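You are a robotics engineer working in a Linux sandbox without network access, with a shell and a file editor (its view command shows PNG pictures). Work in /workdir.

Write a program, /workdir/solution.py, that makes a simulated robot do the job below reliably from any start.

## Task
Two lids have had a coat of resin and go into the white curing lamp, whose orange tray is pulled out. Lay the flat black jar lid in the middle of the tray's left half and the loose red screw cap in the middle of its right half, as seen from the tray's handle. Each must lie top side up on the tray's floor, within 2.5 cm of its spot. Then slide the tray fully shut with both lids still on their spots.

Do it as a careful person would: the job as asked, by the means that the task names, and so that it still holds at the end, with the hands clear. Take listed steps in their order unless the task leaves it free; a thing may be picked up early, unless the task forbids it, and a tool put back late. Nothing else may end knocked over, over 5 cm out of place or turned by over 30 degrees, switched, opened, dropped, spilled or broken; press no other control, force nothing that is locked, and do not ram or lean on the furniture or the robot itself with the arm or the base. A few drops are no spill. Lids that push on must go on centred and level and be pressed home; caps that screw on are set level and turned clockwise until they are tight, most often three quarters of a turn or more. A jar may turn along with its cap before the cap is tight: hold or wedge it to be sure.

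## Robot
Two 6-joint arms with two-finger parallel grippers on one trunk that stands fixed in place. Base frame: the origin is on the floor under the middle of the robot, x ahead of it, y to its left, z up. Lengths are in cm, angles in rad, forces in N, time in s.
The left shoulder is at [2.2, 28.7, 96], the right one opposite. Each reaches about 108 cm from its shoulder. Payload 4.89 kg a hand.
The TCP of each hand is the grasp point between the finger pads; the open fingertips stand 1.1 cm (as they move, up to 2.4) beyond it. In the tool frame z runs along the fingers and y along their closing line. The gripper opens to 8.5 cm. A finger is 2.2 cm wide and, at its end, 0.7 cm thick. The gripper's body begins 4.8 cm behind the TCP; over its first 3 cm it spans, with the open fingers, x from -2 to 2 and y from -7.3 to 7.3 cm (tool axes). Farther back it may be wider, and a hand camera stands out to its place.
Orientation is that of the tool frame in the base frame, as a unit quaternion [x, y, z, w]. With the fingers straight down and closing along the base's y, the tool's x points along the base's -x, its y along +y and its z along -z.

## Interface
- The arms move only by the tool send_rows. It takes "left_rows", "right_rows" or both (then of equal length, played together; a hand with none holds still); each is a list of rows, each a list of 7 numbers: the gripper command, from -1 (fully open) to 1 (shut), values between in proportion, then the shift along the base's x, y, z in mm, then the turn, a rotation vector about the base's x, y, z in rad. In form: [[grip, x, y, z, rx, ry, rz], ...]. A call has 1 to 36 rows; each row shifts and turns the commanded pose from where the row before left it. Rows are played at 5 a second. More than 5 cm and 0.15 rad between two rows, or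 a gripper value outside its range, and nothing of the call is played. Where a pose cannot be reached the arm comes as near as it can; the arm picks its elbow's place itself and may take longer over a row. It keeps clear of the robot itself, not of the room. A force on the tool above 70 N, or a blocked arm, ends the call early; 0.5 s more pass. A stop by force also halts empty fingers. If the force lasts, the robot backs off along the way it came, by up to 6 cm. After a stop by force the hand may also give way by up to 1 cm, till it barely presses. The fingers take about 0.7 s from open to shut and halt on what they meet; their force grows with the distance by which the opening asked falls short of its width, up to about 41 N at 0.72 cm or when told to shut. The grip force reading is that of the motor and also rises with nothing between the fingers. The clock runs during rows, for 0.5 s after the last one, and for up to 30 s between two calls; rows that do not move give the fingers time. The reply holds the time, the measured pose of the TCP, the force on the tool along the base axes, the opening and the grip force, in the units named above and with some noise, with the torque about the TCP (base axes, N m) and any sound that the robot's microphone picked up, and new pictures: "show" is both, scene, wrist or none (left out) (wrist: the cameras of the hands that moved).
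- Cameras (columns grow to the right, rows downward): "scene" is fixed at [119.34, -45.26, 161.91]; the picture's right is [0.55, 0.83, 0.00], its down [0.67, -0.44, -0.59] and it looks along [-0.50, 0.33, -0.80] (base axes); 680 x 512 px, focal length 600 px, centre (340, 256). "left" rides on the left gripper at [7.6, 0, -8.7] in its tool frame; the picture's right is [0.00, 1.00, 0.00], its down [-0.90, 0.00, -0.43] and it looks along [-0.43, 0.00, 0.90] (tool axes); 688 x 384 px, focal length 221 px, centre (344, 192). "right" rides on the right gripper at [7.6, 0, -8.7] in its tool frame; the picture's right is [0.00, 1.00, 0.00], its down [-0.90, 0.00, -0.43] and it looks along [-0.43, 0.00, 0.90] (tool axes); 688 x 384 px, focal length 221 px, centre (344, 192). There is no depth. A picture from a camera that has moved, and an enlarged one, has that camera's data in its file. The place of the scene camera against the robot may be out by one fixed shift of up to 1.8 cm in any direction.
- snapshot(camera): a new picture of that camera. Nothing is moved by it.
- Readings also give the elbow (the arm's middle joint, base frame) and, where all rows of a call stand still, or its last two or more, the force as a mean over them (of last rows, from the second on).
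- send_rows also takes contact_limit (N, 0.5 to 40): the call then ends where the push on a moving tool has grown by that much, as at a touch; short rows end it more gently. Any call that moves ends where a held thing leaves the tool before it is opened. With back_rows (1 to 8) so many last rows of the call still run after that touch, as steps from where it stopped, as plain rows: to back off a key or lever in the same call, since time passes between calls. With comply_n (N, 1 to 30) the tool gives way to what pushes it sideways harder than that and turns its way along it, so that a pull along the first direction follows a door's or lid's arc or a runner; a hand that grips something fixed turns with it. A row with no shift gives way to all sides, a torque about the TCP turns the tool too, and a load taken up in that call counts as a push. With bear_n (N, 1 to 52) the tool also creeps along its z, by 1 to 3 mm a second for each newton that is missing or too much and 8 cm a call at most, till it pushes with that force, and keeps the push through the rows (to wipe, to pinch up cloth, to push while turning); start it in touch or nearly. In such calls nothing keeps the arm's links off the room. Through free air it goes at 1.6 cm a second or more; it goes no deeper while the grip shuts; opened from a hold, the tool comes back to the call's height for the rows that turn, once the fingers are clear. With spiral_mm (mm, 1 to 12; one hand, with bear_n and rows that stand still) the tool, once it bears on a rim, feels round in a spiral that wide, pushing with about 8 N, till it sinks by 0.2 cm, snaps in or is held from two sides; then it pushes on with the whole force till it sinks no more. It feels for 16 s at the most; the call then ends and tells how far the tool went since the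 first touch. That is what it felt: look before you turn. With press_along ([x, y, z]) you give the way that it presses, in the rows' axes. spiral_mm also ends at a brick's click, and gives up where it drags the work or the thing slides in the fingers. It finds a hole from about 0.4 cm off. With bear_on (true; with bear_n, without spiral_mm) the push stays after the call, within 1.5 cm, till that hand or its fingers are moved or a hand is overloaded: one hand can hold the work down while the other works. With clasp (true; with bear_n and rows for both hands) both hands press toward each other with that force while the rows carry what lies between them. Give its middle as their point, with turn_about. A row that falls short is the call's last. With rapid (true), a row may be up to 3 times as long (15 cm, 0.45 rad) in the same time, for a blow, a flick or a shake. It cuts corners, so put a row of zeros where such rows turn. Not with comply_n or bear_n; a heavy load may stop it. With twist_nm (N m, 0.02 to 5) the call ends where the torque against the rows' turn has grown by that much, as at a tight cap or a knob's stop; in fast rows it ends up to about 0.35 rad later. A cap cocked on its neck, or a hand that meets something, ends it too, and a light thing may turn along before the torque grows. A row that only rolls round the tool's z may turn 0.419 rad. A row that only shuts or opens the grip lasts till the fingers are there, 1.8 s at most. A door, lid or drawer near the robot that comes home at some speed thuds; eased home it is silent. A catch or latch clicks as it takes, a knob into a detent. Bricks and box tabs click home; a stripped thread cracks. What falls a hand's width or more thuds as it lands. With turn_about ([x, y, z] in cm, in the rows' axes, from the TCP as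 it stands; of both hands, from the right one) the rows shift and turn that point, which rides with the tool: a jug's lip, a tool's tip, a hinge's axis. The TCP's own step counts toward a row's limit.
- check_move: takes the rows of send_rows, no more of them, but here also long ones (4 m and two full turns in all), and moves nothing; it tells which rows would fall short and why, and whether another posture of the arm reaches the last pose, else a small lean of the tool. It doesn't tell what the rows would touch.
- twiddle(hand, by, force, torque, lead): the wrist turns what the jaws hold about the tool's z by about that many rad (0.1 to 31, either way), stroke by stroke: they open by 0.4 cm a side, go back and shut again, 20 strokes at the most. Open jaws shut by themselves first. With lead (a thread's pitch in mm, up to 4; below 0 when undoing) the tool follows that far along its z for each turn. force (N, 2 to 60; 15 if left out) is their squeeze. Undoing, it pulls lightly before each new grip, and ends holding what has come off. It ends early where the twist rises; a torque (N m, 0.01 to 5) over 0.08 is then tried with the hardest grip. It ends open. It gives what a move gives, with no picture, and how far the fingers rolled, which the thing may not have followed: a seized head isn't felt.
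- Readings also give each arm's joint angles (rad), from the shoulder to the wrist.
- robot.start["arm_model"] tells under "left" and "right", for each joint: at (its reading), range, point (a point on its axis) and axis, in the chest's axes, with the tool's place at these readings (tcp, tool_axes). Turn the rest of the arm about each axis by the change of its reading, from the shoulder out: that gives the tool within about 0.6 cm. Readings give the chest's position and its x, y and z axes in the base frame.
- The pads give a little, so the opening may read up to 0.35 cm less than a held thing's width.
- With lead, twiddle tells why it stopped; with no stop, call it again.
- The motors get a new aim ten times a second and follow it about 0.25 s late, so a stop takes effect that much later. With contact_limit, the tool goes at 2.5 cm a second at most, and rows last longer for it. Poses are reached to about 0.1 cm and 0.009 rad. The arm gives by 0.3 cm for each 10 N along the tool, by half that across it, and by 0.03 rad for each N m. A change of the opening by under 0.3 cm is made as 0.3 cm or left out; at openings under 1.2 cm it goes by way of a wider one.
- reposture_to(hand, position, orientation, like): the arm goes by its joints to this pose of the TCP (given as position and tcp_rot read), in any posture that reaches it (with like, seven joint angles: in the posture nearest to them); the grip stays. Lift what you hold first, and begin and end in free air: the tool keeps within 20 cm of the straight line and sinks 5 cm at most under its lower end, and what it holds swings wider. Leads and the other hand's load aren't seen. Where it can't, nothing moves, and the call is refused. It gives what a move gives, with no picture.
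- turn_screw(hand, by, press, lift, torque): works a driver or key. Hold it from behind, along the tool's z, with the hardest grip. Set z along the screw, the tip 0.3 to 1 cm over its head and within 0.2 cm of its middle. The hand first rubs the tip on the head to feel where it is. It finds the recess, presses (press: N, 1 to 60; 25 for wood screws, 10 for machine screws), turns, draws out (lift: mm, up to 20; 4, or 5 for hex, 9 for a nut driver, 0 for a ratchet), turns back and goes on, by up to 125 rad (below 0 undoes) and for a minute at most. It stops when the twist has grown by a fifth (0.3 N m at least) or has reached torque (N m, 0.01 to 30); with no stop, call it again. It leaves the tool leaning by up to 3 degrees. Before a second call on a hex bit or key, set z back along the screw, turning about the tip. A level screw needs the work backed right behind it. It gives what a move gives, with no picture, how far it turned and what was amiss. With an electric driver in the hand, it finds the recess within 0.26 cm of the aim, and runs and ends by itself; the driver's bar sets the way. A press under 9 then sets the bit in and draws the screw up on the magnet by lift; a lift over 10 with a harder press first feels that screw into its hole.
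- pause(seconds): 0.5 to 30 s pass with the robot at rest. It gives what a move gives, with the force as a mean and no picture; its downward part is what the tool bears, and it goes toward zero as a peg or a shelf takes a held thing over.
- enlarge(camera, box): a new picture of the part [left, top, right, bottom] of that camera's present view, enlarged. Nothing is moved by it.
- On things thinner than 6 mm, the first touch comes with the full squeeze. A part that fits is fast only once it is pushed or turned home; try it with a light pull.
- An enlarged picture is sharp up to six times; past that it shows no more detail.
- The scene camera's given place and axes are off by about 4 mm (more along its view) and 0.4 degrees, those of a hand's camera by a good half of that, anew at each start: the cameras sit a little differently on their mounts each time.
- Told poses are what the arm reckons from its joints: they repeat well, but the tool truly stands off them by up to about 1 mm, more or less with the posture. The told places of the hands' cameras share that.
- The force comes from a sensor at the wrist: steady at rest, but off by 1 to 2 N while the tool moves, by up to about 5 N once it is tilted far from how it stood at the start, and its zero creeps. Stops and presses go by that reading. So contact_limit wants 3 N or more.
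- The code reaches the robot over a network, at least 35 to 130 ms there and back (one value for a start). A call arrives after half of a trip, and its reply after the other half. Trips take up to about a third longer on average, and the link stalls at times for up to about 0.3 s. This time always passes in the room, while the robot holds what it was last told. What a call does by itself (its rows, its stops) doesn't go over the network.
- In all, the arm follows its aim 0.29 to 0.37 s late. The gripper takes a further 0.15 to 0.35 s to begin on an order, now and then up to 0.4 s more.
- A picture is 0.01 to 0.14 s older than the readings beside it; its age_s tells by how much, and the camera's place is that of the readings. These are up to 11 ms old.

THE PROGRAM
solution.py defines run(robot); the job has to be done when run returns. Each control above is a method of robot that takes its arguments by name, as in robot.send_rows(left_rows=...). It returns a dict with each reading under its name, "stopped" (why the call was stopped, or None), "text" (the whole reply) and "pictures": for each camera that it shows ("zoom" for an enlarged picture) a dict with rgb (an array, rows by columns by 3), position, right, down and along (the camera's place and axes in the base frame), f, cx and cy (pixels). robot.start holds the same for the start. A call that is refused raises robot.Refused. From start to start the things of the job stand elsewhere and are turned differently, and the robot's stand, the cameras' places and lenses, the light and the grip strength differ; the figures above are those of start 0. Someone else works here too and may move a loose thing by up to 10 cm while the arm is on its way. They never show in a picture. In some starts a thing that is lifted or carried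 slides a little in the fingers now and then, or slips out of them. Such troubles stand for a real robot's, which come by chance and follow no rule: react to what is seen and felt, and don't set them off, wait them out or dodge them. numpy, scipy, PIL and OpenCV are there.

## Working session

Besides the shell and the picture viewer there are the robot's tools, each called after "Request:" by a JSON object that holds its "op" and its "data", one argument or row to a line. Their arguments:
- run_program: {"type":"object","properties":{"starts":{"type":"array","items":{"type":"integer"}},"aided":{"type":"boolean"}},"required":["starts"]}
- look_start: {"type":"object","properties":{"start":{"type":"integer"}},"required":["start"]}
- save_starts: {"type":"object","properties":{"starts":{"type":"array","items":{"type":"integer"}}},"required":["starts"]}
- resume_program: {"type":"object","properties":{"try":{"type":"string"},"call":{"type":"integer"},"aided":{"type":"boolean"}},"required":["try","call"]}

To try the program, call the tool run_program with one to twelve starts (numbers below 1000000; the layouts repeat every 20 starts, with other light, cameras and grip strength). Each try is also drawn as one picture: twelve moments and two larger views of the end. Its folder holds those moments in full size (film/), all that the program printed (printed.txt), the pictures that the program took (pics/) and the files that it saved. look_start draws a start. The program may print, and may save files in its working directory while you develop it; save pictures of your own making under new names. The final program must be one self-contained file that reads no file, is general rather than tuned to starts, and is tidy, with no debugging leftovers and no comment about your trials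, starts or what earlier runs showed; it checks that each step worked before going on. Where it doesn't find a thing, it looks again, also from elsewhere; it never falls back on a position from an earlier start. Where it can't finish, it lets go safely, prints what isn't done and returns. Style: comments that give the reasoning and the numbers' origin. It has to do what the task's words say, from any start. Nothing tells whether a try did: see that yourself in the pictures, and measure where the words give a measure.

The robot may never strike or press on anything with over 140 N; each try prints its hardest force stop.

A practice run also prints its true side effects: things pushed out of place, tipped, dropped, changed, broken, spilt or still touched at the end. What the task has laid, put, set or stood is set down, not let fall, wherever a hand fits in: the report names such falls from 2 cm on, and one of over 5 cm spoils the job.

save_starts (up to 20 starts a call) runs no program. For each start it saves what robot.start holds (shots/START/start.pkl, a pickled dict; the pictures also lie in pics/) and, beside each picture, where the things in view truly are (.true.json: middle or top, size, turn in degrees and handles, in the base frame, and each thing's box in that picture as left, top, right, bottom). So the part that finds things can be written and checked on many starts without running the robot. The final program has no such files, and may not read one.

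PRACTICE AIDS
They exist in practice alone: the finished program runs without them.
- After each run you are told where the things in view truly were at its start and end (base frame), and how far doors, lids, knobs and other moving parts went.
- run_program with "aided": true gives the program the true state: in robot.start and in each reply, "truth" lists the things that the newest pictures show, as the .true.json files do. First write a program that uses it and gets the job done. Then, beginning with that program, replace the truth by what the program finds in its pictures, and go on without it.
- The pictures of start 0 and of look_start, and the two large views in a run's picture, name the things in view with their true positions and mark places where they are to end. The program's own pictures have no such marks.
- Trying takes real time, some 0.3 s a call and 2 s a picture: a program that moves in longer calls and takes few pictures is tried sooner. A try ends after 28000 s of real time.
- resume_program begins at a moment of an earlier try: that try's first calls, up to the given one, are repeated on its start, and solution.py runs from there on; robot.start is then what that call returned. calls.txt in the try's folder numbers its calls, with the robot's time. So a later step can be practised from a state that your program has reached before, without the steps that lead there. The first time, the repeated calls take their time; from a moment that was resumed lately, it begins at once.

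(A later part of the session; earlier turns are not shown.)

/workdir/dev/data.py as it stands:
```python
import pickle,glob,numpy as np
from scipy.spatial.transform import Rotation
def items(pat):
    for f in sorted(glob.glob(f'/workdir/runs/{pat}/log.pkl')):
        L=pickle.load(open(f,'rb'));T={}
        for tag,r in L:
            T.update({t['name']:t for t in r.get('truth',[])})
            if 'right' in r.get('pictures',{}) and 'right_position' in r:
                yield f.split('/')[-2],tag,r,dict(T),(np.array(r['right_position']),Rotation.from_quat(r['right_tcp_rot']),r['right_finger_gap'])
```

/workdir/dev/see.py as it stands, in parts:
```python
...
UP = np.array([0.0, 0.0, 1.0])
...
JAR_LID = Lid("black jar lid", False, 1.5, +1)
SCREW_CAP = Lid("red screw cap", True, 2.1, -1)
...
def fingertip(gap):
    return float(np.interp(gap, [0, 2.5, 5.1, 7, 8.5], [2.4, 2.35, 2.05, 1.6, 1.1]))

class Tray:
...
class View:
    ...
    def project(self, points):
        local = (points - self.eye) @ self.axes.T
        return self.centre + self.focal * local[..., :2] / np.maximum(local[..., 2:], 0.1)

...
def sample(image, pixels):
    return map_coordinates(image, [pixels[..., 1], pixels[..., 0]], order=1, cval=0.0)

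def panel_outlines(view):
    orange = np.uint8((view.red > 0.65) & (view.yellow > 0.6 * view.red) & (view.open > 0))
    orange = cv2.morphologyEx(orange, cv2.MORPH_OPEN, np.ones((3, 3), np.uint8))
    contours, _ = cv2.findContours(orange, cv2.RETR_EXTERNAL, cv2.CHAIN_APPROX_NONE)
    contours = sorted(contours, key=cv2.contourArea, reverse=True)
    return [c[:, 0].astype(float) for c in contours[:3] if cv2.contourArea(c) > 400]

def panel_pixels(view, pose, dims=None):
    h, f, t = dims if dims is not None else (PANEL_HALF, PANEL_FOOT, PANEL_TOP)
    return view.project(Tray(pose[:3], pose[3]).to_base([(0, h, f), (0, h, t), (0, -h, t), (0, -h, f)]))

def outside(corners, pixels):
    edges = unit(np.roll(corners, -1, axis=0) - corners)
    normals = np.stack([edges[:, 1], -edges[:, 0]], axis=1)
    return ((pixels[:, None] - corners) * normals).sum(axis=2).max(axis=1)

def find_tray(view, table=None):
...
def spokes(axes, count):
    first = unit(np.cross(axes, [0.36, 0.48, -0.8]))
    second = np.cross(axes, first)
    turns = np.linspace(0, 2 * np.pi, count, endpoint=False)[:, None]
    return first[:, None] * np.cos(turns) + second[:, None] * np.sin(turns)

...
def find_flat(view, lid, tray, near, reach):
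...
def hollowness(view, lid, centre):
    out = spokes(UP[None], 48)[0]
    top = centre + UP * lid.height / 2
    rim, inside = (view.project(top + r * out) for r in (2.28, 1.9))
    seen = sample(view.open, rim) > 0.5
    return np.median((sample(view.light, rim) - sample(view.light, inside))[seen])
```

View /workdir/dev/a.png

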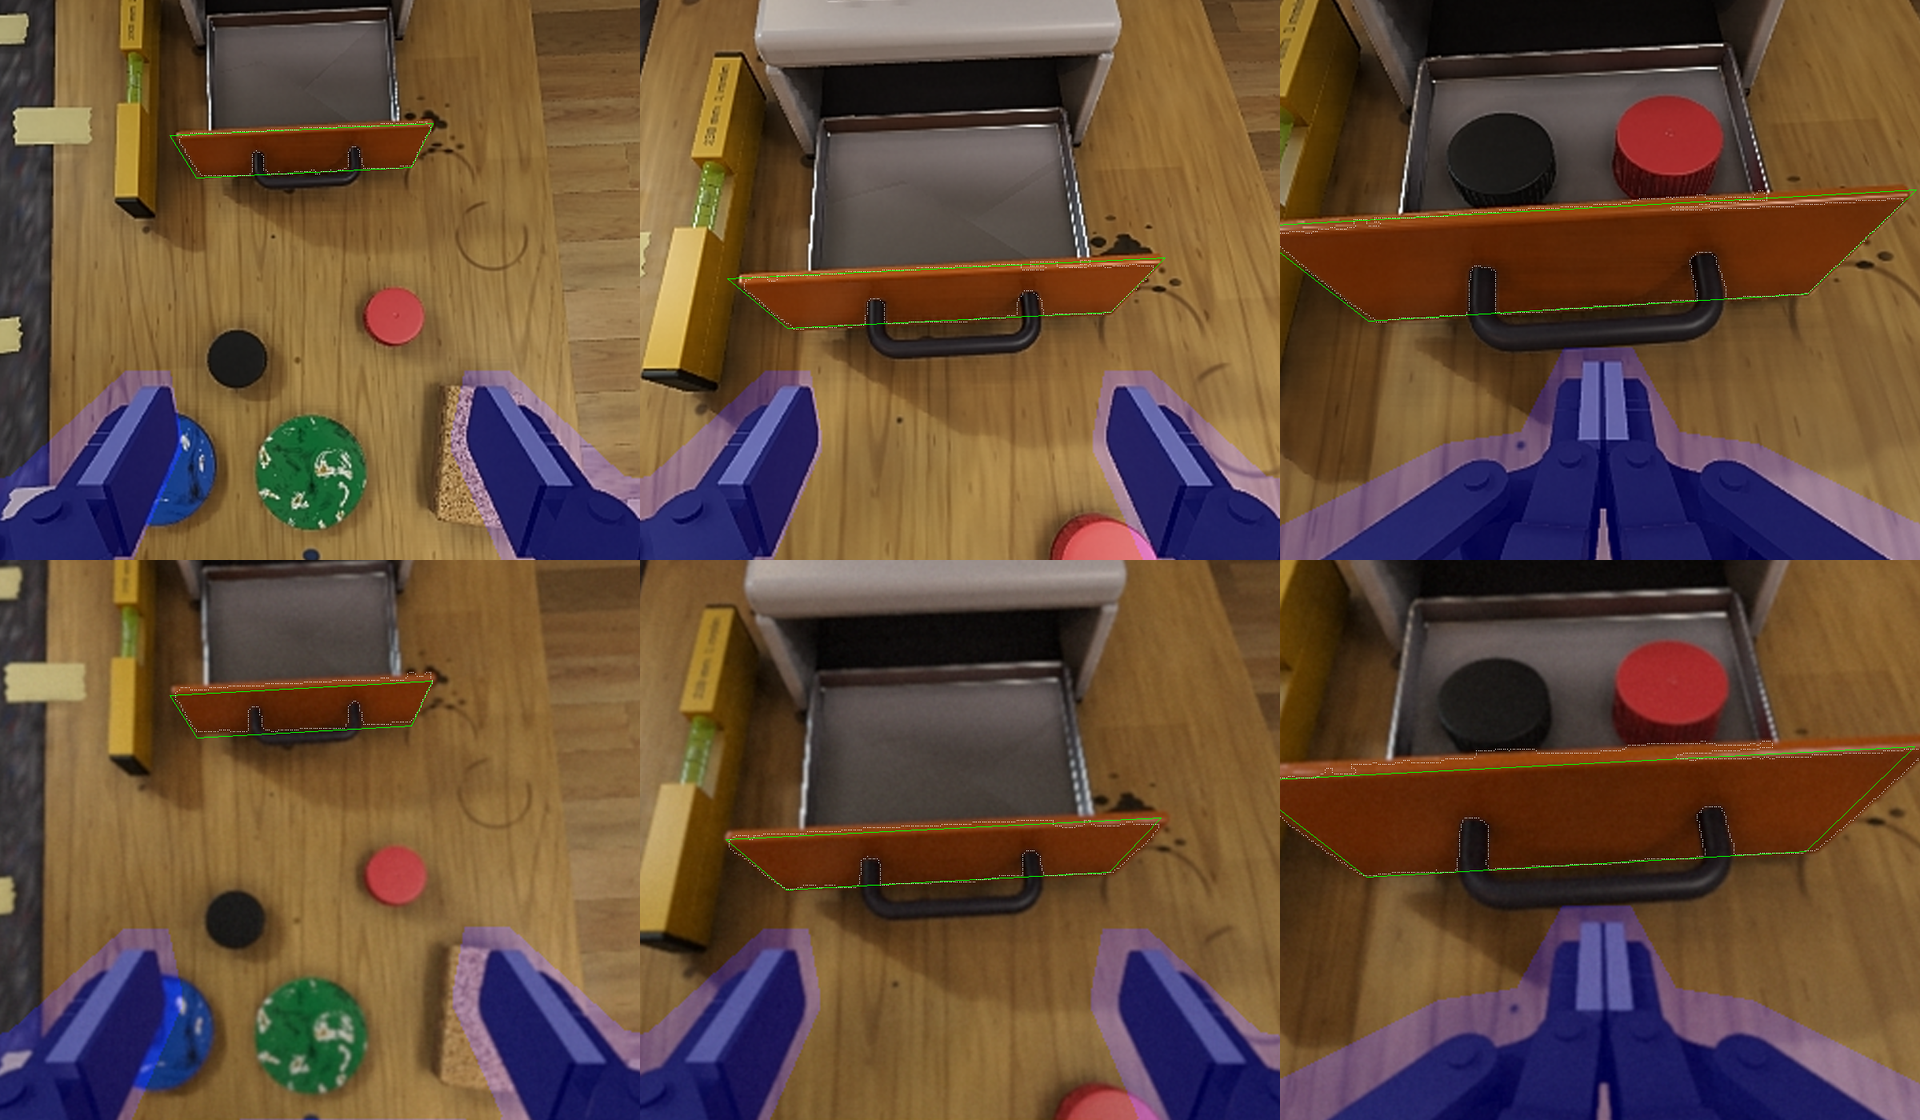

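```bash
cd /workdir && cat >> dev/see.py <<'E'

PAD_LENGTH = 3.75
def mount_error(view, position, rotation, gap):
    heel = fingertip(gap) - PAD_LENGTH
    edge, inward = [], []
    for side in (-1, 1):
        edge += [(1.1, side * gap / 2, heel + z) for z in np.linspace(0.3, 3.2, 12)]
        edge += [(1.1, side * (gap / 2 + y), heel) for y in np.linspace(0.15, 0.55, 6)]
        inward += [(0, side * 0.1, 0)] * 12 + [(0, 0, 0.1)] * 6
    edge, inward = position + rotation.apply(edge), rotation.apply(inward)
    best = np.zeros(3)
    for step in (0.1, 0.02):
        shifts = best + step * (np.indices((17, 17, 17)).reshape(3, -1).T - 8)
        seen = edge - rotation.apply(shifts)[:, None]
        contrast = np.tanh(sample(view.light, view.project(seen + inward))
                    - sample(view.light, view.project(seen - inward))).mean(axis=1)
        best = shifts[contrast.argmax()]
    return best, contrast.max()
E
cat > dev/t6.py <<'E'
import sys,time
sys.path.insert(0,'dev')
from see import *
import see
from data import items
np.set_printoptions(precision=2,suppress=True,linewidth=200)
obs=[];M={};E={}
for run,tag,r,T,hand in items('00[45]*'):
    if tag=='survey':
        M[run],c=mount_error(View(r['pictures']['right'],hand),*hand);print(run,M[run],c)
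for run,tag,r,T,hand in items('00[45]*'):
    if tag=='start':continue
    v=View(r['pictures']['right'],hand);H=np.array(T['curing lamp drawer']['handles'][0])
    v.eye+=hand[1].apply(M[run])
    if tag in('survey','panel','front','back'): obs.append((v,panel_outlines(v)[0],H,run,tag))
    tray=Tray([H[0]+2.9,H[1],78],0)
    for lid,n in((JAR_LID,'jar lid'),(SCREW_CAP,'resin canister cap')):
        c=np.array(T[n]['centre'])
        if tag in('survey','check') or (tag in('hover','down','up') and np.linalg.norm((c-hand[0])[:2])<8):
            t0=time.time();p,s=find_flat(v,lid,tray,hand[0]+[5,0,0],25)
            E.setdefault((n,tag,T[n]['tilt']>90),[]).append([*(p-c)[:2],s,hollowness(v,lid,p),time.time()-t0])
for k,e in sorted(E.items()): print(k,len(e),np.min(e,0),np.max(e,0))
f=lambda d:np.concatenate([outside(panel_pixels(v,[H[0]+d[3],H[1],78,0],d[:3]),o)+.5 for v,o,H,*_ in obs])
d=least_squares(f,[9.8,.7,7.6,2.9],loss='cauchy',f_scale=1).x;print(d)
see.PANEL_HALF,see.PANEL_FOOT,see.PANEL_TOP=d[:3]
for v,o,H,run,tag in obs:
    t=find_tray(v)
    if t is None: print(run,tag,t);continue
    print(run,tag,t.origin-[H[0]+d[3],H[1],78],round(np.degrees(t.yaw),1),np.array(t.q))
E
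python3 dev/t6.py
```

```text
004_start20 [-0.1  -0.14  0.04] 0.78573936
004_start21 [0.08 0.04 0.4 ] 0.79920894
004_start22 [-0.28  0.14  0.68] 0.7824228
004_start23 [-0.24  0.06  0.28] 0.7933757
004_start25 [-0.32 -0.02  0.04] 0.7812939
004_start26 [-0.44 -0.14  0.88] 0.7810345
005_start22 [-0.3   0.16  0.7 ] 0.7829059
('jar lid', 'check', False) 6 [-0.19 -0.17  0.91  0.04  0.07] [0.02 0.07 0.94 0.07 0.08]
('jar lid', 'check', True) 1 [-0.1  -0.23  0.98  0.27  0.07] [-0.1  -0.23  0.98  0.27  0.07]
('jar lid', 'down', False) 7 [-0.12 -0.12  0.99 -0.21  0.02] [ 0.1   0.06  0.99 -0.    0.04]
('jar lid', 'down', True) 1 [-0.02 -0.08  0.98  0.38  0.03] [-0.02 -0.08  0.98  0.38  0.03]
('jar lid', 'hover', False) 6 [-0.12 -0.02  0.99  0.    0.02] [0.03 0.12 0.99 0.1  0.04]
('jar lid', 'hover', True) 3 [-0.16 -0.07  0.98  0.35  0.03] [-0.05 -0.05  0.99  0.38  0.05]
('jar lid', 'survey', False) 6 [-0.12 -0.17  0.94 -0.01  0.02] [0.06 0.22 0.98 0.18 0.04]
('jar lid', 'survey', True) 1 [-0.12 -0.01  0.97  0.41  0.03] [-0.12 -0.01  0.97  0.41  0.03]
('jar lid', 'up', False) 7 [-0.18 -0.09  0.84 -0.01  0.06] [0.05 0.14 0.98 0.08 0.1 ]
('jar lid', 'up', True) 1 [-0.04 -0.18  0.98  0.09  0.1 ] [-0.04 -0.18  0.98  0.09  0.1 ]
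('resin canister cap', 'check', False) 6 [-0.24 -0.01  0.99  0.01  0.01] [-0.01  0.22  0.99  0.03  0.02]
('resin canister cap', 'check', True) 1 [-0.   -0.08  0.98  0.28  0.02] [-0.   -0.08  0.98  0.28  0.02]
('resin canister cap', 'down', False) 8 [-0.05 -0.09  0.97 -0.15  0.01] [ 0.07  0.06  0.99 -0.    0.02]
('resin canister cap', 'down', True) 1 [-0.   -0.13  0.99  0.09  0.01] [-0.   -0.13  0.99  0.09  0.01]
('resin canister cap', 'hover', False) 7 [-0.05 -0.06  0.99  0.02  0.01] [0.08 0.11 0.99 0.04 0.02]
('resin canister cap', 'hover', True) 3 [-0.05 -0.03  0.99  0.3   0.01] [-0.04 -0.    0.99  0.36  0.02]
('resin canister cap', 'survey', False) 6 [-0.12 -0.02  0.98 -0.04  0.01] [ 0.04  0.27  0.98 -0.02  0.02]
('resin canister cap', 'survey', True) 1 [-0.02  0.04  0.98  0.18  0.01] [-0.02  0.04  0.98  0.18  0.01]
('resin canister cap', 'up', False) 6 [-0.14 -0.11  0.99  0.03  0.01] [0.03 0.13 0.99 0.04 0.02]
('resin canister cap', 'up', True) 1 [-0.06 -0.06  0.98  0.23  0.02] [-0.06 -0.06  0.98  0.23  0.02]
[10.09  0.23  7.73  2.99]
004_start20 survey [ 0.24 -0.06 -0.28] 0.3 [0.86 0.91]
004_start20 panel [-0.01  0.02  0.02] 0.0 [0.75 0.88]
004_start20 front None
004_start20 back [0.07 0.03 0.1 ] 0.2 [0.78 0.9 ]
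004_start21 survey [ 0.22  0.15 -0.36] 0.2 [0.86 0.91]
004_start21 panel [-0.    0.09  0.1 ] 0.1 [0.75 0.88]
004_start21 front None
004_start21 back [0.02 0.16 0.09] 0.2 [0.79 0.9 ]
004_start22 survey [ 0.17  0.13 -0.45] -0.2 [0.85 0.92]
004_start22 panel [-0.04  0.02 -0.  ] 0.1 [0.77 0.89]
004_start22 front None
004_start22 back [0.   0.17 0.01] 0.1 [0.8  0.91]
004_start23 survey [ 0.3   0.08 -0.51] 0.0 [0.85 0.92]
004_start23 panel [-0.05  0.06 -0.01] -0.0 [0.76 0.88]
004_start23 front None
004_start23 back [ 0.02  0.09 -0.02] 0.2 [0.81 0.91]
004_start25 survey [ 0.19  0.29 -0.52] 0.1 [0.85 0.91]
004_start25 panel [-0.09  0.23  0.07] -0.0 [0.75 0.9 ]
004_start25 front [-0.07  0.16  0.1 ] 0.1 [0.62 0.91]
004_start25 back [-0.01  0.3  -0.04] 0.0 [0.77 0.89]
004_start26 survey [ 0.31  0.03 -0.35] -0.2 [0.85 0.91]
004_start26 panel [0.01 0.05 0.18] -0.1 [0.76 0.89]
004_start26 front None
004_start26 back [0.07 0.14 0.17] -0.2 [0.81 0.91]
005_start22 survey [ 0.23  0.11 -0.62] -0.1 [0.85 0.92]
005_start22 panel [ 0.   -0.03  0.09] 0.3 [0.81 0.92]
```

```bash
cd /workdir && cat > dev/t7.py <<'E'
import sys,time,pickle
sys.path.insert(0,'dev')
from see import *
import see
from data import items
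np.set_printoptions(precision=2,suppress=True,linewidth=200)
M=[]
for n in range(20):
    s=pickle.load(open(f'shots/{n}/start.pkl','rb'))
    for h in('left','right'):
        hand=(np.array(s[h+'_position']),Rotation.from_quat(s[h+'_tcp_rot']),s[h+'_finger_gap'])
        m,c=mount_error(View(s['pictures'][h],hand),*hand);M.append([*m,c])
M=np.array(M);print(M.mean(0),M.std(0),M.min(0),M.max(0));print(np.corrcoef(M.T))
rs=np.arange(0.6,2.65,.15);print(rs)
for run,tag,r,T,hand in items('00[45]*2[26]'):
    if tag=='start':continue
    v=View(r['pictures']['right'],hand);H=np.array(T['curing lamp drawer']['handles'][0])
    v.eye+=hand[1].apply([-.3,.15,.7] if '22' in run else [-.44,-.14,.88])
    tray=Tray([H[0]+2.9,H[1],78],0)
    for lid,n in((JAR_LID,'jar lid'),(SCREW_CAP,'resin canister cap')):
        c=np.array(T[n]['centre'])
        if tag in('check',) or (tag in('hover','down') and np.linalg.norm((c-hand[0])[:2])<3):
            p,s=find_flat(v,lid,tray,c,2);out=spokes(UP[None],48)[0]
            pr=np.array([np.median(sample(v.light,v.project(p+UP*lid.height/2+q*out))) for q in rs])
            print(n[:3],tag[:4],'%3d'%T[n]['tilt'],np.int32((pr-pr[0])*100))
E
python3 dev/t7.py
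```

```text
[-0.18  0.01  0.21  0.64] [0.21 0.16 0.29 0.03] [-0.6  -0.3  -0.38  0.57] [0.28 0.58 0.96 0.69]
[[ 1.   -0.25 -0.48  0.05]
 [-0.25  1.    0.15 -0.14]
 [-0.48  0.15  1.    0.32]
 [ 0.05 -0.14  0.32  1.  ]]
[0.6  0.75 0.9  1.05 1.2  1.35 1.5  1.65 1.8  1.95 2.1  2.25 2.4  2.55]
jar hove   0 [  0   0   2   4   9  12  15  15  21  22  24  25  51 100]
jar down   0 [  0  -1  -2  -1  -3  -6  -7  -7  -7 -13 -16 -13  22  24]
res hove   0 [ 0  1  0  0  0  1  5  8 10 14 17 21  5  8]
res down   0 [  0   2   1   1   2   0   0  -2  -3  -3  -6 -11 -35 -36]
jar chec   0 [ 0  0  0  0  1  1  0  0  0  0 -1  2 14 51]
res chec   0 [ 0  1  0  0  1  2  1  1  2  1  2  3 -4 -8]
jar hove   0 [  0   3   5  11  14  18  20  22  25  29  28  32  59 101]
jar down   0 [  0   0  -4  -5  -5  -8  -7 -12 -13 -19 -17 -14 -21   0]
res hove   0 [ 0  0  1  1  1  1  5  7 11 14 17 23  7 11]
res down   0 [  0   0   0   0   0  -3  -3  -2  -2  -4  -5  -7 -39 -38]
jar chec   0 [ 0  1  0 -1  0  0  0  0  0  0  0  5 15 49]
res chec   0 [ 0  0  0  0  0  1  1  1  2  3  2  2 -3 -5]
jar down   0 [  0   0  -2  -3  -2  -5  -7  -7  -8 -11 -18 -29 -15  27]
jar hove 180 [  0  -4  -5  -8 -11 -11 -14 -21 -26 -38 -48 -12  58 108]
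res down   0 [  0  -1   0   0  -1  -1   0   0   0  -1  -5 -14 -30 -26]
res hove 180 [ 0  2  5  8 12  9  5 -1 -9 -6 -4 18 58 64]
jar hove 180 [  0   0  -5  -8  -8 -14 -17 -20 -26 -37 -44 -14  49 109]
jar down 180 [  0  -7 -10 -14 -18 -18 -28 -41 -54 -58 -66 -40  29  46]
res hove 180 [ 0  3  8 13 15 16  5  1 -9  5  0 19 57 66]
res down 180 [  0  -1  -3  -1  -1  -8 -15 -29 -22 -15 -11  -6  19  19]
jar chec 180 [  0  -2  -6 -14 -20 -23 -26 -35 -42 -49 -64 -32  38  86]
res chec 180 [  0  -1  -2  -7 -13 -17 -20 -30 -42 -46 -45 -19  13  35]
```

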